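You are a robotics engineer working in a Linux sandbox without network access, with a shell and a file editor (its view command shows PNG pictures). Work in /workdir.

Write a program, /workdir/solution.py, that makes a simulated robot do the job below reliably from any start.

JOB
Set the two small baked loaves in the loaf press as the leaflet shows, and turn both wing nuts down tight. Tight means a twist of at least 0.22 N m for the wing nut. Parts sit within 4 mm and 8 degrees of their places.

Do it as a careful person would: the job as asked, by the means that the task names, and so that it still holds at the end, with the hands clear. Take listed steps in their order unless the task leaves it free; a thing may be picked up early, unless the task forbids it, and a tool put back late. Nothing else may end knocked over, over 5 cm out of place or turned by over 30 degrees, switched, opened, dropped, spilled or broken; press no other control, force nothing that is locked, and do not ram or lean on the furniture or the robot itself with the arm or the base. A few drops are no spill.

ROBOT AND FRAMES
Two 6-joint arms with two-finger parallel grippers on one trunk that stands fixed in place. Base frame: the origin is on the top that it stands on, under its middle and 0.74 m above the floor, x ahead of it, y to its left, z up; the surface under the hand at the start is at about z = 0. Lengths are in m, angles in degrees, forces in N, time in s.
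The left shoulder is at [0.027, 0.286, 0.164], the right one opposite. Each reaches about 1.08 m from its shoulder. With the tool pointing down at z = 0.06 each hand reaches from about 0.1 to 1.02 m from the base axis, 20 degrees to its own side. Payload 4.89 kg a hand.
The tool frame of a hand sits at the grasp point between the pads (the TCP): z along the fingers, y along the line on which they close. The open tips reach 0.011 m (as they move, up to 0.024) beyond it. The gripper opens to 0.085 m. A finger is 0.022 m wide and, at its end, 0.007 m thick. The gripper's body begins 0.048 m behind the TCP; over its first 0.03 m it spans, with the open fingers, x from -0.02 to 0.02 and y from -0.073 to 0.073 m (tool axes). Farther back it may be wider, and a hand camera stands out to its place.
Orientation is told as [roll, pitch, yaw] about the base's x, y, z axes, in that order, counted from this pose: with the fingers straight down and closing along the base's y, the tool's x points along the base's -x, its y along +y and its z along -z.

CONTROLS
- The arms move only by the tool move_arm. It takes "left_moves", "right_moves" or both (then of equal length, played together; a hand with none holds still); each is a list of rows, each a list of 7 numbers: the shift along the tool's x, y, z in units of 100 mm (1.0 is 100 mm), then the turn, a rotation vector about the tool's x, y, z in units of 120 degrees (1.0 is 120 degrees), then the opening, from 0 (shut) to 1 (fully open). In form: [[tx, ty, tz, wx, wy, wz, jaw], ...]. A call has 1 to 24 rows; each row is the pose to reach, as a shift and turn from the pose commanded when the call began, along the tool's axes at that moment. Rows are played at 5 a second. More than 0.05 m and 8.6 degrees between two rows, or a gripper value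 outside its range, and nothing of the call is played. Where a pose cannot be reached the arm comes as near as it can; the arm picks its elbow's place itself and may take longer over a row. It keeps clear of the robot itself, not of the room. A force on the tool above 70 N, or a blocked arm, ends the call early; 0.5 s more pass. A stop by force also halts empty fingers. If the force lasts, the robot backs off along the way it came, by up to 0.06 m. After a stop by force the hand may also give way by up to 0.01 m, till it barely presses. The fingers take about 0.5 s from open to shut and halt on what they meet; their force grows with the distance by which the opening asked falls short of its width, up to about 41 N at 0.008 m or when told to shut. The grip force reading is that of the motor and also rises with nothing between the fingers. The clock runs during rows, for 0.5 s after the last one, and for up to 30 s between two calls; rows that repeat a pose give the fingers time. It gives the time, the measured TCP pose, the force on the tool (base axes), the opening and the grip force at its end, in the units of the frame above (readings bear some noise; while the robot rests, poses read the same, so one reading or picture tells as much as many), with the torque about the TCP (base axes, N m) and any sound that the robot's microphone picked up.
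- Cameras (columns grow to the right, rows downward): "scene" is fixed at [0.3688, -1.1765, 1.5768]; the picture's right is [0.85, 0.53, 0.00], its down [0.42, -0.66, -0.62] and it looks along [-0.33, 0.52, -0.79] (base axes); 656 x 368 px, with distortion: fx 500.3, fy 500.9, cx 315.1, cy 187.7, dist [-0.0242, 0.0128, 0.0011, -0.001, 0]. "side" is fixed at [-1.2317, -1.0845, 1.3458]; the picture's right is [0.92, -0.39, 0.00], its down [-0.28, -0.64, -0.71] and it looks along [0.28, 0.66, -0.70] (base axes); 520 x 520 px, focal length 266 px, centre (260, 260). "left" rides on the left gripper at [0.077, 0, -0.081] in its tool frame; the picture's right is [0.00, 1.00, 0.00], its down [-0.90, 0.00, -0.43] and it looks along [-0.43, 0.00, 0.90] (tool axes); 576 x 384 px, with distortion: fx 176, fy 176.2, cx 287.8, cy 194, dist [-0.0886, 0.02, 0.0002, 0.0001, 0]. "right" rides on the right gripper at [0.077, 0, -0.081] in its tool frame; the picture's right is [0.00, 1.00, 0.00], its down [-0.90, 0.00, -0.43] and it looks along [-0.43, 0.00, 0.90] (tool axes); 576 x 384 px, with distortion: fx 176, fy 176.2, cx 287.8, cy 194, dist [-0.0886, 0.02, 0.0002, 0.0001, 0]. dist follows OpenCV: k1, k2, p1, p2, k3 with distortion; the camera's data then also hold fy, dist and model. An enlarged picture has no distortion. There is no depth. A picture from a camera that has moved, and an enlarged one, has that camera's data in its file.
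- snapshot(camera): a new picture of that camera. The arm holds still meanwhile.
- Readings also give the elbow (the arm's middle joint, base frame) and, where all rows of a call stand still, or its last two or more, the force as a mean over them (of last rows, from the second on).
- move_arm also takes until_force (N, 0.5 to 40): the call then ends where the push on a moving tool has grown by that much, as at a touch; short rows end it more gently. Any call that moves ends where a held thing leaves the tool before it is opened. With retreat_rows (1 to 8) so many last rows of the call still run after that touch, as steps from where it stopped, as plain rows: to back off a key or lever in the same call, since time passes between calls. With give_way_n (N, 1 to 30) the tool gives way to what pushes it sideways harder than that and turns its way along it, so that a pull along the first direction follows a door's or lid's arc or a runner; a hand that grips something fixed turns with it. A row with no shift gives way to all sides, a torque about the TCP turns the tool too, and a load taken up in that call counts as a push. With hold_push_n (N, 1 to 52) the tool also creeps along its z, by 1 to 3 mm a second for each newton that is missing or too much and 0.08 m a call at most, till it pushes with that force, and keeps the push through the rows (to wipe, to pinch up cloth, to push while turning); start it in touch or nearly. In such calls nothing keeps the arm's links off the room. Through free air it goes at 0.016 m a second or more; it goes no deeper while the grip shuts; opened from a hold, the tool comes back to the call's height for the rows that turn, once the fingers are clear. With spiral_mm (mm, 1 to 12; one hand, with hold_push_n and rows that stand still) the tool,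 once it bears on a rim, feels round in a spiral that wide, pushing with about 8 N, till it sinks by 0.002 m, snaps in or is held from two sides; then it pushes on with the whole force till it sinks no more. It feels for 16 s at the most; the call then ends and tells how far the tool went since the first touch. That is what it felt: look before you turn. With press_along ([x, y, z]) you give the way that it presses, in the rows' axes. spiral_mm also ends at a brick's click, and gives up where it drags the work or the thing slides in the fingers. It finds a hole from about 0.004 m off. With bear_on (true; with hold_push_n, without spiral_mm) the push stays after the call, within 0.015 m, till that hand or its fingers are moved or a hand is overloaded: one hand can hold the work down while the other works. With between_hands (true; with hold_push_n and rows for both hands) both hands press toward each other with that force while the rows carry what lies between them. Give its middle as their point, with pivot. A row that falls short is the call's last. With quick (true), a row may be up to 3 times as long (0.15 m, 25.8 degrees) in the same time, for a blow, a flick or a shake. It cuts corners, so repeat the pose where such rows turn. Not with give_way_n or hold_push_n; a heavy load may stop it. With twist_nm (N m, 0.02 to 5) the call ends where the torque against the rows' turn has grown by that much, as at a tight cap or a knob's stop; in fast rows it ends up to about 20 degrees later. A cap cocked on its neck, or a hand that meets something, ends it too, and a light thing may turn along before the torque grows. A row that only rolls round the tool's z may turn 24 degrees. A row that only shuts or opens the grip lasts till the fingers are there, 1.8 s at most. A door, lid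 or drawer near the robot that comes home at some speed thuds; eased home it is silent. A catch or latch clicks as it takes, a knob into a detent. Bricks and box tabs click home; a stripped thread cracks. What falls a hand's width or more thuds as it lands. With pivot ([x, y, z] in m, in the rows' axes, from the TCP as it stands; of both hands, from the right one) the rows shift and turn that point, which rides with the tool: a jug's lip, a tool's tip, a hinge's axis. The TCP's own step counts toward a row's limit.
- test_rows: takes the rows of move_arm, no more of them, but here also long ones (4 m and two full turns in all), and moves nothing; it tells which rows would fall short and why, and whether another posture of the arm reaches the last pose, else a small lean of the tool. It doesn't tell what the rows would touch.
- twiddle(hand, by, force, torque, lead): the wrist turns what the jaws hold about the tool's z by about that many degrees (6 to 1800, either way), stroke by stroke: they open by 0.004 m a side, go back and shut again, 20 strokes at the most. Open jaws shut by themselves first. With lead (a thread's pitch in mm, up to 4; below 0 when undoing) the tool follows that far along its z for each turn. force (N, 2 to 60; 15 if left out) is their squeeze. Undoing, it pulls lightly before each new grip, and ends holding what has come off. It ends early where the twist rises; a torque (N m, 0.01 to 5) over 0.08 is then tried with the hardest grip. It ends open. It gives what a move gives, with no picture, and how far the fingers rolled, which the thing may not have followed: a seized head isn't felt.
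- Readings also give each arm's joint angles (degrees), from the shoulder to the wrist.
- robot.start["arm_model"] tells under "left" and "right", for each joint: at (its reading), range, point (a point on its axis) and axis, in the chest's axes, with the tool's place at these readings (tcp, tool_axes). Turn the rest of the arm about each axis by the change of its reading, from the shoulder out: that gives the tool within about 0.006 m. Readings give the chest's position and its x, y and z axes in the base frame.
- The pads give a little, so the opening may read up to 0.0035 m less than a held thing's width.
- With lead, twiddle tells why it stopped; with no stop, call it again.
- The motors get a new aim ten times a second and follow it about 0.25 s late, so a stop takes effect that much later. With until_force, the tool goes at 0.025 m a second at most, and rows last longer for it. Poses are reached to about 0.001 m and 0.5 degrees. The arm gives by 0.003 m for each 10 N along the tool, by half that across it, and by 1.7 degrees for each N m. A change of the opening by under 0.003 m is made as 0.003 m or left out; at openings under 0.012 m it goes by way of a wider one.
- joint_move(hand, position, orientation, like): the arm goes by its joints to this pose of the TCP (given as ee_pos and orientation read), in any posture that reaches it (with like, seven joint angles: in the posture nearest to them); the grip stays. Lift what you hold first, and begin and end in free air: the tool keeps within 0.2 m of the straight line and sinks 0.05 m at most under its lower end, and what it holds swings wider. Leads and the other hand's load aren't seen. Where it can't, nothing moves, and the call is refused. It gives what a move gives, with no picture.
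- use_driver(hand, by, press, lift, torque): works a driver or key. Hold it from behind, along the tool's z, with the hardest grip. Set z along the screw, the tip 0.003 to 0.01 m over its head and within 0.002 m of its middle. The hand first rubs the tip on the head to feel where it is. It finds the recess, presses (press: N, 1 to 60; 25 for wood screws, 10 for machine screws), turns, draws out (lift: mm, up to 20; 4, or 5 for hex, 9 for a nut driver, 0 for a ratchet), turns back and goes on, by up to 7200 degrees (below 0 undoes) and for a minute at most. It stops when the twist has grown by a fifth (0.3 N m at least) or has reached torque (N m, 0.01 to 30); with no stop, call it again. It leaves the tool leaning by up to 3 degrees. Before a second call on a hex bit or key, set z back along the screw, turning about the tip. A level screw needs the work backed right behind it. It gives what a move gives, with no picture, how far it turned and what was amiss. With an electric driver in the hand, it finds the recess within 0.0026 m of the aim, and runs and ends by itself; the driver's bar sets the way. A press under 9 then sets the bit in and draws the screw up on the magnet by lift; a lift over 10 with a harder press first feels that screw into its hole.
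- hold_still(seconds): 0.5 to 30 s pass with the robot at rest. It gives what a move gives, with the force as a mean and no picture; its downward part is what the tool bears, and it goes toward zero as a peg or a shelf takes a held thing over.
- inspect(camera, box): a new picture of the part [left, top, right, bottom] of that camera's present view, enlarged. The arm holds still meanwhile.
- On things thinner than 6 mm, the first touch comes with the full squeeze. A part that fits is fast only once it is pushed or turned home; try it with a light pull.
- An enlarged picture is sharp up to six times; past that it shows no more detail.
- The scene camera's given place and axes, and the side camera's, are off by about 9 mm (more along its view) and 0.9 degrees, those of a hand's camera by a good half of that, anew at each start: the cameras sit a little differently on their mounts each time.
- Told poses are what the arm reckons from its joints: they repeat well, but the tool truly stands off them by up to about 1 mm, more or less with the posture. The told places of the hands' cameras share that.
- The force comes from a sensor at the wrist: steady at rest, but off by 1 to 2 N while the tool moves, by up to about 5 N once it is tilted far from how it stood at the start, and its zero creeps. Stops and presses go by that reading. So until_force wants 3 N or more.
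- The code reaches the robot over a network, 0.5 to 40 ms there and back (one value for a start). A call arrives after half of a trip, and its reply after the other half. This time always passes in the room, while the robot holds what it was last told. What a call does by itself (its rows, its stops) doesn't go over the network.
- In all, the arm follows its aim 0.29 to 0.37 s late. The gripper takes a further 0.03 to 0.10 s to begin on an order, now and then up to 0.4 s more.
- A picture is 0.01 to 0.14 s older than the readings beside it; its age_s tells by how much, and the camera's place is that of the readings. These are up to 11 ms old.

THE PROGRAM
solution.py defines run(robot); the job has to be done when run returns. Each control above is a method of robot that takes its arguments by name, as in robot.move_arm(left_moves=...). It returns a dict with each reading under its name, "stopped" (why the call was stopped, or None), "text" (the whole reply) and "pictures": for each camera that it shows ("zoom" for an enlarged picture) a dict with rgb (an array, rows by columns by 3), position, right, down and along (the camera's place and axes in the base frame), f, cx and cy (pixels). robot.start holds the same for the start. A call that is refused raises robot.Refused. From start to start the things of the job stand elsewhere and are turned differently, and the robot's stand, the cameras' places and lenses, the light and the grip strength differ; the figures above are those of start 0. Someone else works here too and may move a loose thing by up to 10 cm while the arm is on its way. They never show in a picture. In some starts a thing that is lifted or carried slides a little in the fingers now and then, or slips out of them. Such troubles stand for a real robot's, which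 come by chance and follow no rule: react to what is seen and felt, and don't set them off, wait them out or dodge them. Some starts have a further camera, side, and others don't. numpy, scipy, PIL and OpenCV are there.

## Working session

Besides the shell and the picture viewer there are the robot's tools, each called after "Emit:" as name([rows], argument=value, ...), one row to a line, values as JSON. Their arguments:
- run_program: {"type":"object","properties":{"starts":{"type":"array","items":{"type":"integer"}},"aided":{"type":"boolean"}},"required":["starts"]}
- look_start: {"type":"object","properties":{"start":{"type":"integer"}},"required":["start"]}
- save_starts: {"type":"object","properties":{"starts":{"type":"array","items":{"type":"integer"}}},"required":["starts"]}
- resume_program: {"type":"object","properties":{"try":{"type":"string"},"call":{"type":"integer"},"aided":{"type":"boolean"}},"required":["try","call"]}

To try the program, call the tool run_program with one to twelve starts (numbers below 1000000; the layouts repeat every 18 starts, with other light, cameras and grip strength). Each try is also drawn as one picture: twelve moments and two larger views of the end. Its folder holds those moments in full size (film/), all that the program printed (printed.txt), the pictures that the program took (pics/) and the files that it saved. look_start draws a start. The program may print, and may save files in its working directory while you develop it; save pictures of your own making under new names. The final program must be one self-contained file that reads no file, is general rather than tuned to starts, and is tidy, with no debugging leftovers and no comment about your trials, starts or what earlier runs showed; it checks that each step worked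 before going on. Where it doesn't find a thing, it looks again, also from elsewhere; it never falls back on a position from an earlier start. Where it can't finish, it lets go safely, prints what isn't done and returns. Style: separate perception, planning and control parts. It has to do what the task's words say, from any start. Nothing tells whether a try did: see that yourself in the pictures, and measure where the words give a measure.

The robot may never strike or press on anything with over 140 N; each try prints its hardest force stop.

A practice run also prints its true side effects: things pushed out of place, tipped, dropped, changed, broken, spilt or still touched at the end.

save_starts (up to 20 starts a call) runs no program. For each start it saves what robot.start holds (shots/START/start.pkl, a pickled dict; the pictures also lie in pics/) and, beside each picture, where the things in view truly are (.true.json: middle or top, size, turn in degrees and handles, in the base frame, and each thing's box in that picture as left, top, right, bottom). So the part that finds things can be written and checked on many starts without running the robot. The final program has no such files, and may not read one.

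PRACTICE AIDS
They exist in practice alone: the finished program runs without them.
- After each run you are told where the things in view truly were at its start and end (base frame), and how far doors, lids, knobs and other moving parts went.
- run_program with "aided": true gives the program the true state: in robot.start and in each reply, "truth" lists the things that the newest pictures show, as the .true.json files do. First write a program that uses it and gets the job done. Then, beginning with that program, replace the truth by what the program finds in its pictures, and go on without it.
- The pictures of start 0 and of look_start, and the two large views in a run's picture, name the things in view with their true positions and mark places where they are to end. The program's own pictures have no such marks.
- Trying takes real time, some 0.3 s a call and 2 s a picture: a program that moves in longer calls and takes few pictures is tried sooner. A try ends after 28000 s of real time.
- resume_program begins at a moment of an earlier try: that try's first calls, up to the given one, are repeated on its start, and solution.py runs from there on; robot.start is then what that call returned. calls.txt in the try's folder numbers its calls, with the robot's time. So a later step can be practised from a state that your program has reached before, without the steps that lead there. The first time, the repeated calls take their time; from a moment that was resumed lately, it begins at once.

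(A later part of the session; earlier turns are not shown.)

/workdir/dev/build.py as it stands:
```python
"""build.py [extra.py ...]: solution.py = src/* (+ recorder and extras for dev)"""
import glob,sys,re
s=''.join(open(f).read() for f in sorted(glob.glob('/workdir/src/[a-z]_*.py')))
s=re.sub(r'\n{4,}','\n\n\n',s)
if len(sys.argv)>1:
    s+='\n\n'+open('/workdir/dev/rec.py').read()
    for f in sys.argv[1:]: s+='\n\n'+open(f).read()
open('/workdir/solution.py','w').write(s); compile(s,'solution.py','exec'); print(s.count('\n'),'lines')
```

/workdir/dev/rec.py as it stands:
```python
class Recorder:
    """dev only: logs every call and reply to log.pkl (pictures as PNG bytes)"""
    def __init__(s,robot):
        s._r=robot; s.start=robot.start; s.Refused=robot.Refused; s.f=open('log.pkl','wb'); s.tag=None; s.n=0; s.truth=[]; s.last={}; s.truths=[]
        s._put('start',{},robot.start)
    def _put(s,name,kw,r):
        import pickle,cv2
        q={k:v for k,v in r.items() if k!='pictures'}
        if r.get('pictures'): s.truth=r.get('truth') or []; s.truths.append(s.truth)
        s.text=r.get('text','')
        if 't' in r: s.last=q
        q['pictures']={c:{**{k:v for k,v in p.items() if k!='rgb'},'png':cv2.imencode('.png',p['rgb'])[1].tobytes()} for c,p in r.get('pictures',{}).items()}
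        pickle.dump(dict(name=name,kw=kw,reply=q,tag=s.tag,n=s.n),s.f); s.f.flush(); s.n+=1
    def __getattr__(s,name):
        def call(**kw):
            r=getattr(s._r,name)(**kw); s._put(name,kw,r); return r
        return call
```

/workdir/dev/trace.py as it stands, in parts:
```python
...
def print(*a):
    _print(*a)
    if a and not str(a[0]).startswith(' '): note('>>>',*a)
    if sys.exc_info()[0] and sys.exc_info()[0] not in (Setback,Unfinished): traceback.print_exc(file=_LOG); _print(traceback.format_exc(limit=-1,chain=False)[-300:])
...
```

```bash
cd /workdir && python3 dev/build.py && head -50 solution.py && awk 'length>120{print FILENAME": "FNR}' solution.py; python3 - <<'E'
import ast,re,collections
s=open('/workdir/solution.py').read(); t=ast.parse(s)
words=collections.Counter(re.findall(r'[A-Za-z_][A-Za-z_0-9]*',s))
for n in ast.walk(t):
    if isinstance(n,(ast.FunctionDef,ast.ClassDef)) and words[n.name]<2: print('unused def',n.name)
    if isinstance(n,ast.Name) and isinstance(n.ctx,ast.Store) and words[n.id]<2: print('unused name',n.id,n.lineno)
    if isinstance(n,ast.Attribute) and isinstance(n.ctx,ast.Store) and words[n.attr]<2: print('unused attr',n.attr,n.lineno)
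    if isinstance(n,(ast.Import,ast.ImportFrom)):
        for a in n.names:
            if words[a.asname or a.name]<2: print('unused import',a.name)
E
grep -n -i "open(\|truth\|debug\|pickle\|trial\|earlier run" solution.py
```

```text
3019 lines
"""Sets two baked loaves in the loaf press as its leaflet shows, and turns both wing nuts down tight.

The leaflet's order: the base, the moulds, the loaves, the pressing plates, the spacers, the bar, the washers
and the wing nuts.

Perception  finds the board and the parts by their colours, and fits their known shapes to the edges in the
            pictures of the hand cameras, which are first calibrated on the bar.
Planning    chooses a hand, a grip and a collision-free route for each part. A part that lies badly is first
            set down in a better way.
Control     moves the arms, looks at each part before it is taken, while it is held and after it is let go,
            and searches for whatever is not where it should be.
"""
import collections
import functools
import itertools
from dataclasses import dataclass, replace

import cv2
import numpy as np
from scipy import ndimage, signal
from scipy.linalg import block_diag
from scipy.spatial import ConvexHull
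from scipy.spatial.transform import Rotation

# ======================================================================================
# Geometry. Poses are 4 x 4 matrices, lengths are in metres and angles in degrees.
# ======================================================================================

MM = 0.001
EX, EY, EZ = np.eye(3)
HANDS = ("left", "right")
DOWN = np.diag([-1.0, 1.0, -1.0, 1.0])  # the tool with its fingers straight down
FULL_OPENING = 0.085
ROW_STEP, ROW_TURN = 0.04, 8.0


def unit(v):
    v = np.asarray(v, float)
    return v / np.maximum(np.linalg.norm(v, axis=-1, keepdims=True), 1e-12)


def pose(rotation=None, position=(0, 0, 0)):
    T = np.eye(4)
    if rotation is not None:
        T[:3, :3] = rotation
    T[:3, 3] = position
    return T


def shift(x=0.0, y=0.0, z=0.0):
unused def run
unused def __post_init__
```

```bash
cd /workdir && rm -rf /tmp/src040 && cp -r src /tmp/src040 && cp solution.py /tmp/solution040.py
```

```text
(no output)
```

Emit:
run_program(starts=[200,201,202,203,204,205,206,207,208,209,210,211], aided=false)

```text
start 200: the program ran to its end; ended at 1193 s after 854 calls; force stops 0; side effects: none; picture: runs/040_start200/film.png
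truly, at the start (base frame, m): press base middle [0.245, 0.095, 0.08], turned -90.0 degrees; press bar middle [0.347, 0.095, 0.019], turned -90.0 degrees; press mould middle [0.415, 0.34, 0.039], turned -92.0 degrees; small baked loaf middle [0.33, -0.268, 0.027], turned 136.0 degrees; pressing plate middle [0.423, -0.06, 0.027], turned -90.0 degrees; wooden spacer middle [0.256, 0.296, 0.027], turned -90.0 degrees; black washer middle [0.42, 0.235, 0.022], turned -90.0 degrees; press mould middle [0.32, 0.34, 0.039], turned -88.0 degrees; small baked loaf middle [0.131, -0.025, 0.02], turned 85.0 degrees; pressing plate middle [0.457, -0.204, 0.027], turned 70.0 degrees; wooden spacer middle [0.161, 0.299, 0.027], turned -81.0 degrees; black washer middle [0.42, 0.18, 0.022], turned -90.0 degrees; wing nut middle [0.346, -0.089, 0.021], turned 97.0 degrees; wing nut middle [0.418, 0.08, 0.021], turned -35.0 degrees; loaf press leaflet middle [0.575, 0.095, 0.133], turned -90.0 degrees; green board middle [0.315, 0.095, 0.013], turned -90.0 degrees
truly, at the end (base frame, m): press base middle [0.243, 0.095, 0.08], turned -90.0 degrees; press bar middle [0.244, 0.095, 0.119], turned -91.0 degrees; press mould middle [0.244, 0.146, 0.057], turned 90.0 degrees; small baked loaf middle [0.244, 0.042, 0.054], turned 91.0 degrees; pressing plate middle [0.244, 0.146, 0.089], turned -90.0 degrees; wooden spacer middle [0.245, 0.145, 0.097], turned -142.0 degrees; black washer middle [0.245, 0.219, 0.128], turned -102.0 degrees; press mould middle [0.244, 0.043, 0.057], turned 90.0 degrees; small baked loaf middle [0.244, 0.147, 0.054], turned 90.0 degrees; pressing plate middle [0.244, 0.043, 0.089], turned 90.0 degrees; wooden spacer middle [0.244, 0.043, 0.097],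 turned -21.0 degrees; black washer middle [0.243, -0.03, 0.128], turned -125.0 degrees; wing nut middle [0.244, 0.22, 0.141], turned 39.0 degrees; wing nut middle [0.243, -0.03, 0.141], turned -171.0 degrees
Setback: a loaf is not where it was.
The loaves are in the press, and both wing nuts are tight.

start 201: the program ran to its end; ended at 1399 s after 975 calls; force stops 0; side effects: none; picture: runs/040_start201/film.png
truly, at the start (base frame, m): press base middle [0.192, 0.018, 0.077], turned -80.0 degrees; press bar middle [0.397, 0.045, 0.019], turned -90.0 degrees; press mould middle [0.477, 0.372, 0.039], turned -2.0 degrees; small baked loaf middle [0.38, -0.195, 0.032], turned -87.0 degrees; pressing plate middle [0.473, -0.11, 0.027], turned -90.0 degrees; wooden spacer middle [0.192, 0.235, 0.015], turned -66.0 degrees; black washer middle [0.47, 0.185, 0.022], turned -90.0 degrees; press mould middle [0.425, 0.281, 0.039], turned 15.0 degrees; small baked loaf middle [0.198, -0.184, 0.029], turned -158.0 degrees; pressing plate middle [0.453, -0.309, 0.024], turned -117.0 degrees; wooden spacer middle [0.18, 0.354, 0.015], turned -85.0 degrees; black washer middle [0.47, 0.13, 0.022], turned -90.0 degrees; wing nut middle [0.449, 0.063, 0.021], turned 104.0 degrees; wing nut middle [0.493, -0.038, 0.021], turned 137.0 degrees; loaf press leaflet middle [0.625, 0.045, 0.133], turned -90.0 degrees; green board middle [0.365, 0.045, 0.013], turned -90.0 degrees
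truly, at the end (base frame, m): press base middle [0.257, 0.041, 0.08], turned -106.0 degrees; press bar middle [0.257, 0.042, 0.119], turned 74.0 degrees; press mould middle [0.272, 0.091, 0.057], turned -106.0 degrees; small baked loaf middle [0.242, -0.01, 0.054], turned -106.0 degrees; pressing plate middle [0.272, 0.091, 0.088], turned -106.0 degrees; black washer middle [0.291, 0.161, 0.128], turned -114.0 degrees; press mould middle [0.243, -0.009, 0.057], turned -106.0 degrees; small baked loaf middle [0.274, 0.091, 0.054], turned 74.0 degrees; pressing plate middle [0.242, -0.01, 0.088], turned -106.0 degrees; wooden spacer middle [0.272, 0.091, 0.097], turned -128.0 degrees; black washer middle [0.223, -0.079, 0.128], turned -127.0 degrees; wing nut middle [0.291, 0.162, 0.141], turned -154.0 degrees; wing nut middle [0.223, -0.079, 0.141], turned 99.0 degrees
Setback: the grip is too weak to lift a base.
The loaves are in the press, and both wing nuts are tight.

start 202: the program ran to its end; ended at 1384 s after 1024 calls; force stops 0; side effects: none; picture: runs/040_start202/film.png
truly, at the start (base frame, m): press base middle [0.252, -0.033, 0.08], turned -101.0 degrees; press bar middle [0.397, -0.005, 0.019], turned -90.0 degrees; press mould middle [0.503, 0.307, 0.039], turned 170.0 degrees; small baked loaf middle [0.498, -0.287, 0.032], turned -166.0 degrees; pressing plate middle [0.47, -0.085, 0.027], turned 71.0 degrees; wooden spacer middle [0.25, 0.31, 0.027], turned 110.0 degrees; black washer middle [0.47, 0.135, 0.022], turned -90.0 degrees; press mould middle [0.365, 0.267, 0.039], turned 85.0 degrees; small baked loaf middle [0.213, -0.288, 0.032], turned -72.0 degrees; pressing plate middle [0.4, -0.351, 0.026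], turned 73.0 degrees; wooden spacer middle [0.192, 0.304, 0.02], turned 141.0 degrees; black washer middle [0.47, 0.08, 0.022], turned -90.0 degrees; wing nut middle [0.321, 0.161, 0.02], turned 43.0 degrees; wing nut middle [0.36, -0.042, 0.02], turned 90.0 degrees; loaf press leaflet middle [0.625, -0.005, 0.133], turned -90.0 degrees; green board middle [0.365, -0.005, 0.013], turned -90.0 degrees
truly, at the end (base frame, m): press base middle [0.253, -0.031, 0.08], turned -102.0 degrees; press bar middle [0.253, -0.031, 0.119], turned -101.0 degrees; press mould middle [0.263, 0.02, 0.057], turned 78.0 degrees; small baked loaf middle [0.242, -0.081, 0.054], turned 78.0 degrees; pressing plate middle [0.244, -0.081, 0.088], turned 79.0 degrees; wooden spacer middle [0.262, 0.018, 0.097], turned 91.0 degrees; black washer middle [0.277, 0.091, 0.128], turned -115.0 degrees; press mould middle [0.243, -0.081, 0.057], turned -102.0 degrees; small baked loaf middle [0.265, 0.021, 0.054], turned -102.0 degrees; pressing plate middle [0.262, 0.019, 0.088], turned -102.0 degrees; wooden spacer middle [0.244, -0.08, 0.097], turned 159.0 degrees; black washer middle [0.228, -0.153, 0.128], turned -127.0 degrees; wing nut middle [0.278, 0.092, 0.141], turned 7.0 degrees; wing nut middle [0.227, -0.153, 0.141], turned -106.0 degrees
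Setback: a spacer is not where it was.
Setback: a wing nut is not yet tight.
The loaves are in the press, and both wing nuts are tight.

start 203: the program ran to its end; ended at 125 s after 167 calls; force stops 0; side effects: none; picture: runs/040_start203/film.png
truly, at the start (base frame, m): press base middle [0.237, 0.091, 0.08], turned -90.0 degrees; press bar middle [0.338, 0.092, 0.019], turned -90.0 degrees; press mould middle [0.478, 0.376, 0.035], turned -82.0 degrees; small baked loaf middle [0.316, -0.206, 0.032], turned 128.0 degrees; pressing plate middle [0.415, -0.063, 0.027], turned -90.0 degrees; wooden spacer middle [0.176, 0.465, 0.015], turned 7.0 degrees; black washer middle [0.411, 0.232, 0.022], turned -90.0 degrees; press mould middle [0.307, 0.409, 0.039], turned 47.0 degrees; small baked loaf middle [0.197, -0.159, 0.032], turned 127.0 degrees; pressing plate middle [0.47, -0.21, 0.025], turned 147.0 degrees; black washer middle [0.411, 0.177, 0.022], turned -90.0 degrees; wing nut middle [0.411, 0.112, 0.023], turned -90.0 degrees; wing nut middle [0.329, -0.084, 0.021], turned -65.0 degrees; loaf press leaflet middle [0.575, 0.095, 0.133], turned -90.0 degrees; green board middle [0.307, 0.091, 0.013], turned -90.0 degrees
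truly, at the end (base frame, m): press base middle [0.237, 0.091, 0.08], turned -90.0 degrees; press bar middle [0.338, 0.092, 0.019], turned -90.0 degrees; press mould middle [0.478, 0.376, 0.035], turned -82.0 degrees; small baked loaf middle [0.316, -0.206, 0.032], turned 128.0 degrees; pressing plate middle [0.415, -0.063, 0.027], turned -90.0 degrees; wooden spacer middle [0.176, 0.465, 0.015], turned 7.0 degrees; black washer middle [0.411, 0.232, 0.022], turned -90.0 degrees; press mould middle [0.307, 0.409, 0.039], turned 47.0 degrees; small baked loaf middle [0.197, -0.159, 0.032], turned 127.0 degrees; pressing plate middle [0.47, -0.21, 0.025], turned 147.0 degrees; wooden spacer middle [0.134, 0.308, 0.015], turned 10.0 degrees; black washer middle [0.411, 0.177, 0.022], turned -90.0 degrees; wing nut middle [0.411, 0.112, 0.023], turned -90.0 degrees; wing nut middle [0.329, -0.084, 0.021], turned -65.0 degrees; green board middle [0.307, 0.091, 0.013], turned -90.0 degrees; loaf press leaflet middle [0.575, 0.095, 0.133], turned -90.0 degrees
Setback: the right camera's views do not agree.
Setback: the left hand finds no free way.
Setback: the left hand finds no free way.
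Setback: the left hand finds no free way.
Setback: the left hand finds no free way.
Setback: the left hand finds no free way.
Setback: the left hand finds no free way.
Setback: the left hand finds no free way.
Setback: the left hand finds no free way.
Setback: the left hand finds no free way.
Setback: the left hand finds no free way.
Setback: the left hand finds no free way.
Setback: the left hand finds no free way.
Setback: the left hand finds no free way.
Setback: the left hand finds no free way.
Setback: the left hand finds no free way.
Setback: the left hand finds no free way.
Setback: the left hand finds no free way.
Setback: the left hand finds no free way.
Setback: the left hand finds no free way.
Setback: the left hand finds no free way.
Setback: the left hand finds no free way.
Setback: the left hand finds no free way.
Setback: the left hand finds no free way.
Not done, because it has been tried too often: finding the parts, setting the base level, the moulds, the loaves, the pressing plates, the spacers, the bar, the washers, the wing nuts, running the wing nuts down, tightening the wing nuts.
While clearing the hands: the right hand finds no free way.

start 204: the program ran to its end; ended at 1221 s after 1093 calls; force stops 0; side effects: none; picture: runs/040_start204/film.png
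truly, at the start (base frame, m): press base middle [0.295, 0.045, 0.08], turned -90.0 degrees; press bar middle [0.397, 0.045, 0.019], turned -90.0 degrees; press mould middle [0.47, 0.332, 0.039], turned 147.0 degrees; small baked loaf middle [0.38, -0.195, 0.032], turned -87.0 degrees; pressing plate middle [0.473, -0.11, 0.027], turned -90.0 degrees; wooden spacer middle [0.191, 0.239, 0.02], turned 174.0 degrees; black washer middle [0.47, 0.185, 0.022], turned -90.0 degrees; press mould middle [0.34, 0.332, 0.039], turned 142.0 degrees; small baked loaf middle [0.241, -0.162, 0.032], turned -149.0 degrees; pressing plate middle [0.541, -0.252, 0.023], turned -40.0 degrees; wooden spacer middle [0.172, 0.323, 0.015], turned -92.0 degrees; black washer middle [0.47, 0.13, 0.022], turned -90.0 degrees; wing nut middle [0.458, 0.045, 0.02], turned 28.0 degrees; wing nut middle [0.336, 0.244, 0.02], turned 164.0 degrees; loaf press leaflet middle [0.625, 0.045, 0.133], turned -90.0 degrees; green board middle [0.365, 0.045, 0.013], turned -90.0 degrees
truly, at the end (base frame, m): press base middle [0.295, 0.048, 0.08], turned -90.0 degrees; press bar middle [0.295, 0.047, 0.119], turned -90.0 degrees; press mould middle [0.295, -0.005, 0.057], turned 90.0 degrees; small baked loaf middle [0.295, -0.004, 0.054], turned -91.0 degrees; pressing plate middle [0.297, 0.097, 0.089], turned -90.0 degrees; black washer middle [0.296, 0.172, 0.128], turned -113.0 degrees; press mould middle [0.296, 0.099, 0.057], turned 90.0 degrees; small baked loaf middle [0.296, 0.099, 0.054], turned -91.0 degrees; pressing plate middle [0.295, -0.005, 0.089], turned 90.0 degrees; wooden spacer middle [0.297, 0.097, 0.097], turned -38.0 degrees; black washer middle [0.294, -0.077, 0.128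], turned -113.0 degrees; wing nut middle [0.294, -0.077, 0.141], turned -90.0 degrees; wing nut middle [0.296, 0.173, 0.141], turned -149.0 degrees
Setback: a spacer is not where it was.
The loaves are in the press, and both wing nuts are tight.

start 205: the program ran to its end; ended at 1183 s after 857 calls; force stops 0; side effects: none; picture: runs/040_start205/film.png
truly, at the start (base frame, m): press base middle [0.195, -0.005, 0.08], turned -90.0 degrees; press bar middle [0.297, -0.005, 0.019], turned -90.0 degrees; press mould middle [0.406, 0.327, 0.039], turned 90.0 degrees; small baked loaf middle [0.35, -0.326, 0.032], turned 64.0 degrees; pressing plate middle [0.373, -0.16, 0.027], turned -90.0 degrees; wooden spacer middle [0.152, 0.334, 0.027], turned -136.0 degrees; black washer middle [0.37, 0.135, 0.022], turned -90.0 degrees; press mould middle [0.258, 0.228, 0.039], turned -66.0 degrees; small baked loaf middle [0.145, -0.243, 0.032], turned 137.0 degrees; pressing plate middle [0.462, -0.289, 0.021], turned -144.0 degrees; wooden spacer middle [0.093, 0.092, 0.02], turned -85.0 degrees; black washer middle [0.37, 0.08, 0.022], turned -90.0 degrees; wing nut middle [0.37, 0.015, 0.023], turned -90.0 degrees; wing nut middle [0.37, -0.061, 0.023], turned -90.0 degrees; loaf press leaflet middle [0.525, -0.005, 0.133], turned -90.0 degrees; green board middle [0.265, -0.005, 0.013], turned -90.0 degrees
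truly, at the end (base frame, m): press base middle [0.195, -0.003, 0.08], turned -90.0 degrees; press bar middle [0.195, -0.004, 0.119], turned -90.0 degrees; press mould middle [0.196, 0.05, 0.057], turned -90.0 degrees; small baked loaf middle [0.196, 0.051, 0.054], turned 90.0 degrees; pressing plate middle [0.196, 0.049, 0.088], turned -91.0 degrees; wooden spacer middle [0.195, -0.054, 0.097], turned -129.0 degrees; black washer middle [0.196, 0.122, 0.128], turned -113.0 degrees; press mould middle [0.195, -0.055, 0.057], turned -90.0 degrees; small baked loaf middle [0.194, -0.056, 0.054], turned 90.0 degrees; pressing plate middle [0.195, -0.055, 0.088], turned -90.0 degrees; wooden spacer middle [0.196, 0.048, 0.097], turned -41.0 degrees; black washer middle [0.195, -0.128, 0.128], turned -123.0 degrees; wing nut middle [0.195, 0.122, 0.141], turned -177.0 degrees; wing nut middle [0.194, -0.128, 0.141], turned -73.0 degrees
Setback: a spacer is not where it was.
Setback: a spacer is not where it was.
The loaves are in the press, and both wing nuts are tight.

start 206: the program ran to its end; ended at 1199 s after 856 calls; force stops 0; side effects: none; picture: runs/040_start206/film.png
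truly, at the start (base frame, m): press base middle [0.187, -0.057, 0.077], turned -113.0 degrees; press bar middle [0.397, -0.055, 0.019], turned -90.0 degrees; press mould middle [0.483, 0.228, 0.039], turned 90.0 degrees; small baked loaf middle [0.38, -0.295, 0.032], turned -87.0 degrees; pressing plate middle [0.473, -0.21, 0.027], turned -90.0 degrees; wooden spacer middle [0.178, 0.294, 0.015], turned 53.0 degrees; black washer middle [0.47, 0.085, 0.022], turned -90.0 degrees; press mould middle [0.37, 0.19, 0.039], turned -88.0 degrees; small baked loaf middle [0.25, -0.368, 0.032], turned 66.0 degrees; pressing plate middle [0.497, -0.363, 0.027], turned 52.0 degrees; wooden spacer middle [0.242, 0.209, 0.027], turned 123.0 degrees; black washer middle [0.47, 0.03, 0.022], turned -90.0 degrees; wing nut middle [0.47, -0.035, 0.023], turned -90.0 degrees; wing nut middle [0.473, -0.093, 0.021], turned 82.0 degrees; loaf press leaflet middle [0.625, -0.055, 0.133], turned -90.0 degrees; green board middle [0.365, -0.055, 0.013], turned -90.0 degrees
truly, at the end (base frame, m): press base middle [0.246, -0.07, 0.08], turned -89.0 degrees; press bar middle [0.247, -0.07, 0.119], turned -89.0 degrees; press mould middle [0.246, -0.019, 0.057], turned 91.0 degrees; small baked loaf middle [0.246, -0.018, 0.054], turned -89.0 degrees; pressing plate middle [0.247, -0.02, 0.088], turned -89.0 degrees; wooden spacer middle [0.249, -0.122, 0.097], turned 100.0 degrees; black washer middle [0.243, 0.055, 0.128], turned -103.0 degrees; press mould middle [0.248, -0.122, 0.057], turned -89.0 degrees; small baked loaf middle [0.249, -0.121, 0.054], turned 91.0 degrees; pressing plate middle [0.248, -0.122, 0.088], turned 91.0 degrees; wooden spacer middle [0.247, -0.02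, 0.097], turned 99.0 degrees; black washer middle [0.25, -0.195, 0.128], turned -106.0 degrees; wing nut middle [0.249, -0.195, 0.141], turned -103.0 degrees; wing nut middle [0.244, 0.055, 0.141], turned -62.0 degrees
Setback: the grip is too weak to lift a base.
The loaves are in the press, and both wing nuts are tight.

start 207: the program ran to its end; ended at 1253 s after 871 calls; force stops 0; side effects: none; picture: runs/040_start207/film.png
truly, at the start (base frame, m): press base middle [0.295, 0.045, 0.08], turned -90.0 degrees; press bar middle [0.397, 0.045, 0.019], turned -90.0 degrees; press mould middle [0.466, 0.357, 0.039], turned 66.0 degrees; small baked loaf middle [0.399, -0.228, 0.032], turned 80.0 degrees; pressing plate middle [0.47, -0.093, 0.027], turned 84.0 degrees; wooden spacer middle [0.218, 0.373, 0.027], turned 93.0 degrees; black washer middle [0.47, 0.185, 0.022], turned -90.0 degrees; press mould middle [0.339, 0.34, 0.039], turned -143.0 degrees; small baked loaf middle [0.18, -0.071, 0.02], turned 83.0 degrees; pressing plate middle [0.526, -0.253, 0.025], turned 13.0 degrees; wooden spacer middle [0.168, 0.274, 0.015], turned -102.0 degrees; black washer middle [0.47, 0.13, 0.022], turned -90.0 degrees; wing nut middle [0.47, 0.065, 0.023], turned -90.0 degrees; wing nut middle [0.464, 0.009, 0.021], turned 85.0 degrees; loaf press leaflet middle [0.629, 0.036, 0.133], turned -90.0 degrees; green board middle [0.365, 0.045, 0.013], turned -90.0 degrees
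truly, at the end (base frame, m): press base middle [0.294, 0.045, 0.08], turned -90.0 degrees; press bar middle [0.295, 0.044, 0.119], turned -90.0 degrees; press mould middle [0.295, 0.096, 0.057], turned -90.0 degrees; small baked loaf middle [0.293, -0.007, 0.054], turned -90.0 degrees; pressing plate middle [0.294, -0.007, 0.088], turned 90.0 degrees; wooden spacer middle [0.296, 0.095, 0.097], turned -143.0 degrees; black washer middle [0.295, 0.169, 0.128], turned -97.0 degrees; press mould middle [0.294, -0.007, 0.057], turned 90.0 degrees; small baked loaf middle [0.296, 0.096, 0.054], turned 90.0 degrees; pressing plate middle [0.295, 0.095, 0.089], turned 90.0 degrees; wooden spacer middle [0.295, -0.007, 0.097], turned -158.0 degrees; black washer middle [0.294, -0.08, 0.128], turned -121.0 degrees; wing nut middle [0.294, 0.17, 0.141], turned -157.0 degrees; wing nut middle [0.294, -0.08, 0.141], turned 82.0 degrees
Setback: a plate is not where it was.
The loaves are in the press, and both wing nuts are tight.

start 208: the program ran to its end; ended at 1184 s after 804 calls; force stops 0; side effects: none; picture: runs/040_start208/film.png
truly, at the start (base frame, m): press base middle [0.295, 0.045, 0.08], turned -90.0 degrees; press bar middle [0.397, 0.045, 0.019], turned -90.0 degrees; press mould middle [0.505, 0.373, 0.039], turned 114.0 degrees; small baked loaf middle [0.373, -0.257, 0.032], turned 84.0 degrees; pressing plate middle [0.473, -0.11, 0.027], turned -90.0 degrees; wooden spacer middle [0.212, 0.367, 0.027], turned 84.0 degrees; black washer middle [0.47, 0.185, 0.022], turned -90.0 degrees; press mould middle [0.366, 0.316, 0.039], turned -139.0 degrees; small baked loaf middle [0.214, -0.165, 0.032], turned -63.0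 degrees; pressing plate middle [0.498, -0.246, 0.027], turned -128.0 degrees; wooden spacer middle [0.233, 0.308, 0.027], turned 159.0 degrees; black washer middle [0.47, 0.13, 0.022], turned -90.0 degrees; wing nut middle [0.459, 0.047, 0.021], turned 163.0 degrees; wing nut middle [0.454, -0.011, 0.021], turned -168.0 degrees; loaf press leaflet middle [0.625, 0.045, 0.133], turned -90.0 degrees; green board middle [0.365, 0.045, 0.013], turned -90.0 degrees
truly, at the end (base frame, m): press base middle [0.294, 0.041, 0.08], turned -90.0 degrees; press bar middle [0.295, 0.042, 0.119], turned -90.0 degrees; press mould middle [0.295, 0.092, 0.057], turned 90.0 degrees; small baked loaf middle [0.294, -0.011, 0.054], turned -90.0 degrees; pressing plate middle [0.294, 0.091, 0.089], turned -90.0 degrees; wooden spacer middle [0.295, -0.011, 0.097], turned -155.0 degrees; black washer middle [0.295, 0.166, 0.128], turned -90.0 degrees; press mould middle [0.294, -0.011, 0.057], turned 90.0 degrees; small baked loaf middle [0.297, 0.093, 0.054], turned -90.0 degrees; pressing plate middle [0.295, -0.011, 0.089], turned -90.0 degrees; wooden spacer middle [0.295, 0.091, 0.097], turned 177.0 degrees; black washer middle [0.295, -0.084, 0.128], turned -107.0 degrees; wing nut middle [0.294, 0.166, 0.141], turned -149.0 degrees; wing nut middle [0.294, -0.084, 0.141], turned 90.0 degrees
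The loaves are in the press, and both wing nuts are tight.

start 209: the program ran to its end; ended at 1305 s after 942 calls; force stops 0; side effects: none; picture: runs/040_start209/film.png
truly, at the start (base frame, m): press base middle [0.245, 0.095, 0.08], turned -90.0 degrees; press bar middle [0.347, 0.095, 0.019], turned -90.0 degrees; press mould middle [0.426, 0.385, 0.039], turned -143.0 degrees; small baked loaf middle [0.334, -0.179, 0.032], turned 59.0 degrees; pressing plate middle [0.423, -0.06, 0.027], turned -90.0 degrees; wooden spacer middle [0.192, 0.277, 0.027], turned -43.0 degrees; black washer middle [0.42, 0.235, 0.022], turned -90.0 degrees; press mould middle [0.301, 0.377, 0.039], turned -71.0 degrees; small baked loaf middle [0.246, -0.111, 0.032], turned 74.0 degrees; pressing plate middle [0.454, -0.199, 0.027], turned 104.0 degrees; wooden spacer middle [0.187, 0.382, 0.027], turned -30.0 degrees; black washer middle [0.42, 0.18, 0.022], turned -90.0 degrees; wing nut middle [0.405, 0.015, 0.021], turned 30.0 degrees; wing nut middle [0.358, 0.286, 0.021], turned -114.0 degrees; loaf press leaflet middle [0.578, 0.101, 0.133], turned -89.0 degrees; green board middle [0.315, 0.095, 0.013], turned -90.0 degrees
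truly, at the end (base frame, m): press base middle [0.246, 0.091, 0.08], turned -90.0 degrees; press bar middle [0.246, 0.091, 0.119], turned -90.0 degrees; press mould middle [0.245, 0.142, 0.057], turned 90.0 degrees; small baked loaf middle [0.246, 0.039, 0.054], turned 90.0 degrees; pressing plate middle [0.244, 0.142, 0.089], turned -91.0 degrees; wooden spacer middle [0.245, 0.142, 0.097], turned 49.0 degrees; black washer middle [0.246, 0.215, 0.128], turned -94.0 degrees; press mould middle [0.246, 0.039, 0.057], turned 90.0 degrees; small baked loaf middle [0.244, 0.141, 0.054], turned 90.0 degrees; pressing plate middle [0.246, 0.039, 0.089], turned -89.0 degrees; wooden spacer middle [0.246, 0.039, 0.097], turned -21.0 degrees; black washer middle [0.246, -0.033, 0.128], turned -111.0 degrees; wing nut middle [0.246, -0.034, 0.141], turned -75.0 degrees; wing nut middle [0.245, 0.216, 0.141], turned -135.0 degrees
Setback: a plate is not between the fingers.
Setback: a bar is not between the fingers.
The loaves are in the press, and both wing nuts are tight.

start 210: the program ran to its end; ended at 1304 s after 933 calls; force stops 0; side effects: none; picture: runs/040_start210/film.png
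truly, at the start (base frame, m): press base middle [0.192, -0.024, 0.078], turned 75.0 degrees; press bar middle [0.397, 0.045, 0.019], turned -90.0 degrees; press mould middle [0.494, 0.353, 0.039], turned -128.0 degrees; small baked loaf middle [0.416, -0.207, 0.032], turned -179.0 degrees; pressing plate middle [0.473, -0.11, 0.027], turned -90.0 degrees; wooden spacer middle [0.225, 0.335, 0.027], turned -25.0 degrees; black washer middle [0.47, 0.185, 0.022], turned -90.0 degrees; press mould middle [0.362, 0.272, 0.039], turned -55.0 degrees; small baked loaf middle [0.291, -0.282, 0.032], turned -67.0 degrees; pressing plate middle [0.531, -0.259, 0.024], turned -177.0 degrees; wooden spacer middle [0.249, 0.188, 0.027], turned 133.0 degrees; black washer middle [0.47, 0.13, 0.022], turned -90.0 degrees; wing nut middle [0.489, 0.082, 0.021], turned 8.0 degrees; wing nut middle [0.492, 0.025, 0.021], turned 49.0 degrees; loaf press leaflet middle [0.625, 0.045, 0.133], turned -90.0 degrees; green board middle [0.365, 0.045, 0.013], turned -90.0 degrees
truly, at the end (base frame, m): press base middle [0.244, -0.028, 0.08], turned 94.0 degrees; press bar middle [0.244, -0.027, 0.119], turned -86.0 degrees; press mould middle [0.241, 0.023, 0.057], turned 94.0 degrees; small baked loaf middle [0.242, 0.021, 0.054], turned 94.0 degrees; pressing plate middle [0.249, -0.081, 0.088], turned -86.0 degrees; wooden spacer middle [0.249, -0.081, 0.097], turned -79.0 degrees; black washer middle [0.235, 0.097, 0.128], turned -113.0 degrees; press mould middle [0.247, -0.081, 0.057], turned -86.0 degrees; small baked loaf middle [0.249, -0.081, 0.054], turned -87.0 degrees; pressing plate middle [0.243, 0.022, 0.088], turned -86.0 degrees; wooden spacer middle [0.243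, 0.022, 0.097], turned 116.0 degrees; black washer middle [0.253, -0.153, 0.128], turned -131.0 degrees; wing nut middle [0.235, 0.097, 0.141], turned -164.0 degrees; wing nut middle [0.252, -0.153, 0.141], turned -88.0 degrees
Setback: the grip is too weak to lift a base.
Setback: a spacer is not where it was.
The loaves are in the press, and both wing nuts are tight.

start 211: the program ran to its end; ended at 1410 s after 1016 calls; force stops 0; side effects: none; picture: runs/040_start211/film.png
truly, at the start (base frame, m): press base middle [0.182, 0.025, 0.077], turned -62.0 degrees; press bar middle [0.397, 0.045, 0.019], turned -90.0 degrees; press mould middle [0.478, 0.398, 0.036], turned -8.0 degrees; small baked loaf middle [0.379, -0.215, 0.032], turned -49.0 degrees; pressing plate middle [0.473, -0.11, 0.027], turned -90.0 degrees; wooden spacer middle [0.232, 0.222, 0.027], turned 140.0 degrees; black washer middle [0.47, 0.185, 0.022], turned -90.0 degrees; press mould middle [0.37, 0.29, 0.039], turned -88.0 degrees; small baked loaf middle [0.248, -0.21, 0.032], turned -34.0 degrees; pressing plate middle [0.473, -0.225, 0.027], turned -90.0 degrees; wooden spacer middle [0.171, 0.302, 0.015], turned 97.0 degrees; black washer middle [0.47, 0.13, 0.022], turned -90.0 degrees; wing nut middle [0.35, 0.216, 0.02], turned -2.0 degrees; wing nut middle [0.471, 0.064, 0.02], turned 91.0 degrees; loaf press leaflet middle [0.625, 0.045, 0.133], turned -90.0 degrees; green board middle [0.365, 0.045, 0.013], turned -90.0 degrees
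truly, at the end (base frame, m): press base middle [0.258, 0.044, 0.08], turned -94.0 degrees; press bar middle [0.259, 0.043, 0.119], turned -94.0 degrees; press mould middle [0.254, -0.009, 0.057], turned -94.0 degrees; small baked loaf middle [0.262, 0.094, 0.054], turned -94.0 degrees; pressing plate middle [0.261, 0.094, 0.089], turned -94.0 degrees; wooden spacer middle [0.261, 0.094, 0.097], turned -164.0 degrees; black washer middle [0.266, 0.168, 0.128], turned -110.0 degrees; press mould middle [0.261, 0.095, 0.057], turned -94.0 degrees; small baked loaf middle [0.252, -0.01, 0.054], turned 86.0 degrees; pressing plate middle [0.254, -0.009, 0.088], turned -94.0 degrees; wooden spacer middle [0.255, -0.009, 0.097], turned 18.0 degrees; black washer middle [0.25, -0.081, 0.128], turned -114.0 degrees; wing nut middle [0.25, -0.081, 0.141], turned 11.0 degrees; wing nut middle [0.266, 0.168, 0.141], turned -155.0 degrees
Setback: the grip is too weak to lift a base.
Setback: a loaf is not where it was.
The loaves are in the press, and both wing nuts are tight.
```

View /workdir/runs/040_start203/film.png

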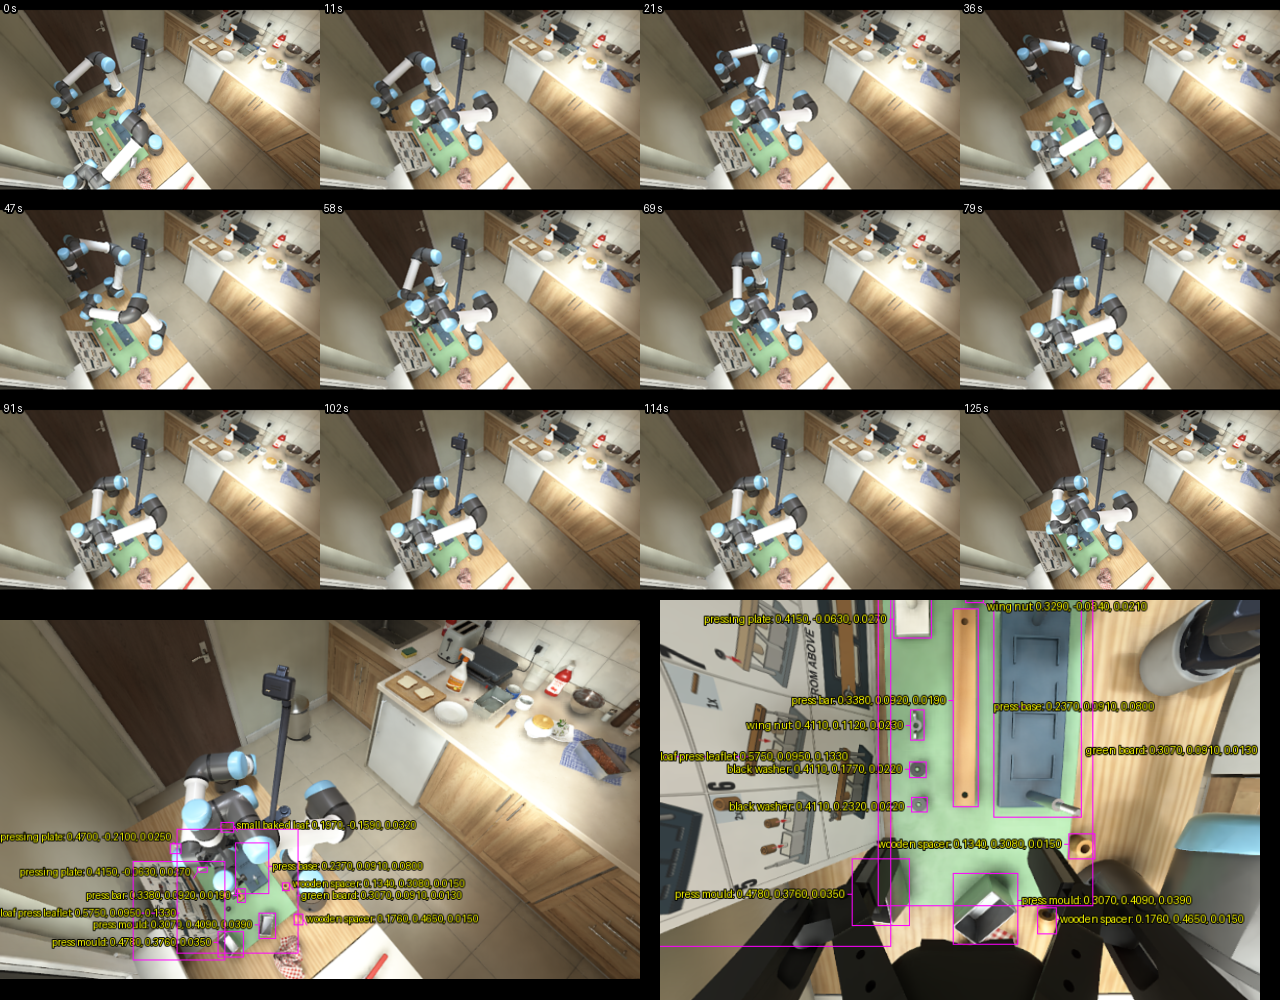

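```bash
cd /workdir; ls runs/040_start203 runs/040_start203/pics | head -30; ls runs/040_start203/pics | wc -l; cut -c1-200 runs/040_start203/calls.txt | head -170; cat dev/rec.py; cat dev/trace.py; cat dev/logs.py
```

```text
runs/040_start203:
calls.txt
film
film.png
pics
printed.txt
solution.py

runs/040_start203/pics:
000_left.json
000_left.png
000_right.json
000_right.png
000_scene.json
000_scene.png
000_side.json
000_side.png
005_zoom.json
005_zoom.png
006_zoom.json
006_zoom.png
007_zoom.json
007_zoom.png
008_zoom.json
008_zoom.png
012_zoom.json
012_zoom.png
013_zoom.json
013_zoom.png
014_zoom.json
120
1 0.1 s test_rows
2 4.2 s move_arm
3 5.2 s hold_still
4 5.2 s inspect
5 5.3 s inspect
6 5.3 s inspect
7 5.4 s inspect
8 5.5 s test_rows
9 7.8 s move_arm
10 8.8 s hold_still
11 8.9 s inspect
12 8.9 s inspect
13 9.0 s inspect
14 9.0 s inspect
15 9.2 s test_rows
16 11.3 s move_arm
17 12.3 s hold_still
18 12.3 s test_rows
19 16.4 s move_arm
20 17.5 s hold_still
21 17.5 s inspect
22 17.6 s inspect
23 17.6 s inspect
24 17.6 s inspect
25 17.8 s test_rows
26 20.1 s move_arm
27 21.1 s hold_still
28 21.2 s inspect
29 21.2 s inspect
30 21.3 s inspect
31 21.3 s inspect
32 21.5 s test_rows
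33 23.6 s move_arm
34 24.6 s hold_still
35 25.8 s test_rows
36 25.9 s test_rows
37 29.0 s move_arm
38 32.3 s move_arm
39 33.3 s hold_still
40 33.3 s inspect
41 33.4 s test_rows
42 33.5 s test_rows
43 36.4 s move_arm
44 37.4 s hold_still
45 37.4 s inspect
46 37.5 s test_rows
47 37.5 s test_rows
48 40.2 s move_arm
49 41.2 s hold_still
50 41.3 s inspect
51 41.3 s test_rows
52 41.4 s test_rows
53 44.7 s move_arm
54 45.7 s hold_still
55 45.8 s inspect
56 46.6 s test_rows
57 50.9 s move_arm
58 52.0 s hold_still
59 52.0 s test_rows
60 52.0 s test_rows
61 55.1 s move_arm
62 58.5 s move_arm
63 59.5 s hold_still
64 59.5 s inspect
65 59.6 s test_rows
66 59.6 s test_rows
67 62.5 s move_arm
68 63.6 s hold_still
69 63.6 s inspect
70 63.7 s test_rows
71 63.7 s test_rows
72 67.6 s move_arm
73 68.7 s hold_still
74 68.7 s inspect
75 68.8 s test_rows
76 68.8 s test_rows
77 72.1 s move_arm
78 73.2 s hold_still
79 73.2 s inspect
80 74.1 s test_rows
81 74.3 s test_rows
82 78.2 s move_arm
83 79.3 s hold_still
84 79.3 s inspect
85 79.3 s inspect
86 79.4 s inspect
87 79.4 s inspect
88 79.8 s test_rows
89 79.9 s test_rows
90 80.1 s test_rows
91 80.2 s test_rows
92 80.3 s test_rows
93 84.0 s move_arm
94 85.0 s hold_still
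95 85.1 s inspect
96 85.1 s inspect
97 85.2 s inspect
98 85.2 s inspect
99 85.6 s test_rows
100 85.7 s test_rows
101 85.8 s test_rows
102 85.9 s test_rows
103 86.0 s test_rows
104 89.7 s move_arm
105 90.8 s hold_still
106 90.8 s inspect
107 90.8 s inspect
108 90.9 s inspect
109 90.9 s inspect
110 91.3 s test_rows
111 91.4 s test_rows
112 91.6 s test_rows
113 91.7 s test_rows
114 91.8 s test_rows
115 95.5 s move_arm
116 96.5 s hold_still
117 96.6 s inspect
118 96.6 s inspect
119 96.7 s inspect
120 96.7 s inspect
121 97.1 s test_rows
122 97.2 s test_rows
123 97.3 s test_rows
124 97.4 s test_rows
125 97.5 s test_rows
126 101.2 s move_arm
127 102.3 s hold_still
128 102.3 s inspect
129 102.3 s inspect
130 102.4 s inspect
131 102.4 s inspect
132 102.8 s test_rows
133 102.9 s test_rows
134 103.1 s test_rows
135 103.2 s test_rows
136 103.3 s test_rows
137 107.0 s move_arm
138 108.0 s hold_still
139 108.1 s inspect
140 108.1 s inspect
141 108.2 s inspect
142 108.2 s inspect
143 108.6 s test_rows
144 108.7 s test_rows
145 108.9 s test_rows
146 109.0 s test_rows
147 109.1 s test_rows
148 112.8 s move_arm
149 113.8 s hold_still
150 113.8 s inspect
151 113.9 s inspect
152 113.9 s inspect
153 114.0 s inspect
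154 114.4 s test_rows
155 114.4 s test_rows
156 114.6 s test_rows
157 114.7 s test_rows
158 114.8 s test_rows
159 118.5 s move_arm
160 119.5 s hold_still
161 119.6 s inspect
162 119.6 s inspect
163 119.7 s inspect
164 119.7 s inspect
165 120.1 s test_rows
166 124.0 s move_arm
167 125.1 s hold_still
class Recorder:
    """dev only: logs every call and reply to log.pkl (pictures as PNG bytes)"""
    def __init__(s,robot):
        s._r=robot; s.start=robot.start; s.Refused=robot.Refused; s.f=open('log.pkl','wb'); s.tag=None; s.n=0; s.truth=[]; s.last={}; s.truths=[]
        s._put('start',{},robot.start)
    def _put(s,name,kw,r):
        import pickle,cv2
        q={k:v for k,v in r.items() if k!='pictures'}
        if r.get('pictures'): s.truth=r.get('truth') or []; s.truths.append(s.truth)
        s.text=r.get('text','')
        if 't' in r: s.last=q
        q['pictures']={c:{**{k:v for k,v in p.items() if k!='rgb'},'png':cv2.imencode('.png',p['rgb'])[1].tobytes()} for c,p in r.get('pictures',{}).items()}
        pickle.dump(dict(name=name,kw=kw,reply=q,tag=s.tag,n=s.n),s.f); s.f.flush(); s.n+=1
    def __getattr__(s,name):
        def call(**kw):
            r=getattr(s._r,name)(**kw); s._put(name,kw,r); return r
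        return call
import time,sys,pickle,traceback
_R=[None]; _LOG=open('notes.txt','w')
def note(*a,loud=False):
    t=_R[0].last.get('t',0) if _R[0] else 0
    line=f"{t:5.0f} #{_R[0].n} "+' '.join(str(x) for x in a); _LOG.write(line+'\n'); _LOG.flush()
np.set_printoptions(precision=1,suppress=True,linewidth=200)
NAMES={'base':'base','bar':'bar','mould':'mould','plate':'plate','loaf':'baked loaf','spacer':'spacer','washer':'washer','wing nut':'nut'}
def true_err(kind,T):
    tr=[t for t in _R[0].truth if NAMES[kind.name] in t['name'] and 'leaflet' not in t['name']]
    if not tr: return '-'
    m=transform(T,kind.middle); c=min(tr,key=lambda t:np.linalg.norm(m-t['centre']))
    tilt=angle(T[:3,2],EZ); tilt=min(tilt,180-tilt) if kind.flips else tilt
    return f"err{(m-c['centre'])*1e3} yaw{(heading(T[:3,0])-c['yaw']+90)%180-90 if kind.turns==2 else 0:.1f} tilt{tilt:.1f}/{c['tilt']}"
def wrap(cls,name,before=None,after=None):
    f=getattr(cls,name)
    def g(self,*a,**k):
        if before: before(self,*a,**k)
        r=f(self,*a,**k)
        if after: after(self,r,*a,**k)
        return r
    setattr(cls,name,g)
_FITS=open('fits.pkl','wb')
def _fitted(s,r,thing,views,guess,reach,hold):
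    who=sys._getframe(2).f_code.co_name; v=views[0]
    pickle.dump(dict(n=_R[0].n-1,who=who,kind=thing.kind.name,guess=guess,pose=r.pose,score=r.score,seen=r.seen,reach=reach,hold=hold,cam=v.camera,tool=v.tool,f=v.f,centre=v.centre,green=v.green,nviews=len(views),things=[(t.kind.name,t.pose,t is thing) for t in s.known()],leaflet=s.leaflet,board=s.board),_FITS); _FITS.flush()
    if not(who=='_measure_hold' and reach>3*MM) and who!='<genexpr>': note('  fit',who,thing.kind.name,f'{r.score:.2f} seen{r.seen:.2f} d',difference(r.pose,guess)*np.r_[[1e3]*3,[57.3]*3],true_err(thing.kind,r.pose))
wrap(Scene,'fitted',after=_fitted)
wrap(Handler,'pick',before=lambda s,t:note('PICK DRAG',t.hand,t.thing.middle*1e3,round(heading(t.trail[0][:3,0])),'->',t.trail[-1][:3,3]*1e3,round(heading(t.trail[-1][:3,0])),f'cost {t.cost:.1f} tilt {angle(t.pick.tool[:3,2],-EZ):.0f}') if isinstance(t,Drag) else note('PICK',t.thing.kind.name,t.hand,t.thing.middle*1e3,f'cost {t.grip.cost:.1f}+{t.pick.cost:.1f}+{t.place.cost:.1f} tilt {angle(t.pick.tool[:3,2],-EZ):.0f}/{angle(t.place.tool[:3,2],-EZ):.0f}','STAGE'*(t.seat.host is None)),
     after=lambda s,r,t:note('  held gap',round(s.arms.gap(s.hand)*1e3,1),'N',s.arms.squeeze(s.hand),'F',s.arms.force(s.hand)))
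wrap(Handler,'_measure_hold',before=lambda s,v:setattr(s,'_b',s.mover.load.in_hand),after=lambda s,r,v:note('  in hand d',difference(s.mover.load.in_hand,s._b)*np.r_[[1e3]*3,[57.3]*3]))
wrap(Handler,'unload',before=lambda s:note('UNLOAD'))
_tl=top_likeness
def top_likeness(*a):
    r=_tl(*a); note(f'  likeness {r:.2f}'); return r
wrap(Mover,'feel',before=lambda s,h,*a:setattr(s,'_f',s.arms.force(h)),after=lambda s,r,h,T,*a:note('  feel',r,'left',(s.arms.pose(h)-T)[:3,3]*1e3,'dF',s.arms.force(h)-s._f))
wrap(Mover,'rehearses',after=lambda s,r,t:r or note('  rehearsal fails',t.thing.kind.name,t.hand,round(t.cost,1)))
wrap(Arms,'can_play',after=lambda s,r,h,p:r or note('  cannot play',_R[0].text[:150]))
wrap(Surveyor,'search',before=lambda s,t:note('SEARCH',t.kind.name,None if t.pose is None else t.middle*1e3),after=lambda s,r,t:note('  found',t.middle*1e3,true_err(t.kind,t.pose)))
wrap(Surveyor,'_examine',before=lambda s,t:note('  EXAMINE',t.middle*1e3,true_err(t.kind,t.pose)))
wrap(Scene,'lose',before=lambda s,t:sys._getframe(2).f_code.co_name=='_find_lost' and note('  GONE',t.kind.name,t.middle*1e3))
wrap(Surveyor,'refresh',before=lambda s:note('REFRESH'),after=lambda s,r:note('  lost',[t.kind.name for t in s.scene.things if t.lost]))
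wrap(Surveyor,'survey',after=lambda s,r:note('SURVEYED',[t.kind.name for t in s.scene.things if t.lost],[(s.cameras[h].mount-s.cameras[h].told_mount)[:3,3]*1e3 for h in HANDS]))
wrap(Screwing,'_look',after=lambda s,r:note('  nut height',round(s.height*1e3,1),'yaw',round(s.yaw),true_err(NUT,s.nut.pose)))
wrap(Screwing,'_turn',after=lambda s,r,g,a,b,step,**k:step<20 and note('  turn',round(a),round(b),k or '',(r or '')[-30:],'tw',s.arms.torque(s.handler.hand)[2],'F',s.arms.force(s.handler.hand),'h',round(s.height*1e3,1),'gap',round(s.arms.gap(s.handler.hand)*1e3,1)))
_print=print
def print(*a):
    _print(*a)
    if a and not str(a[0]).startswith(' '): note('>>>',*a)
    if sys.exc_info()[0] and sys.exc_info()[0] not in (Setback,Unfinished): traceback.print_exc(file=_LOG); _print(traceback.format_exc(limit=-1,chain=False)[-300:])
_run=run
def run(robot):
    t0=time.time(); _R[0]=robot=Recorder(robot)
    try: _run(robot)
    except Exception: traceback.print_exc(file=_LOG); _print(traceback.format_exc(limit=-1,chain=False)[-300:])
    note('END real',round(time.time()-t0))
import pickle,cv2,numpy as np,glob
def load(run):
    path=glob.glob(f'/workdir/runs/{int(run):03d}_*/log.pkl')[0] if str(run).isdigit() else run
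    f=open(path,'rb'); out=[]
    while True:
        try: out.append(pickle.load(f))
        except (EOFError,pickle.UnpicklingError): return out
def pic(e,cam='zoom'):
    p=dict(e['reply']['pictures'][cam]); p['rgb']=cv2.imdecode(np.frombuffer(p['png'],np.uint8),1); return p
def sheet(ims,out,cols=3,size=(576,384),labels=None):
    from PIL import Image
    w,h=size; M=np.zeros((h*((len(ims)+cols-1)//cols),w*cols,3),np.uint8)
    for k,i in enumerate(ims):
        s=min(w/i.shape[1],h/i.shape[0]); i=cv2.resize(i,(int(i.shape[1]*s),int(i.shape[0]*s)),interpolation=cv2.INTER_AREA if s<1 else cv2.INTER_CUBIC)
        if labels: cv2.putText(i,str(labels[k]),(3,13),0,0.45,(255,255,0),1,cv2.LINE_AA)
        M[(k//cols)*h:(k//cols)*h+i.shape[0],(k%cols)*w:(k%cols)*w+i.shape[1]]=i
    Image.fromarray(M).save(out)
```

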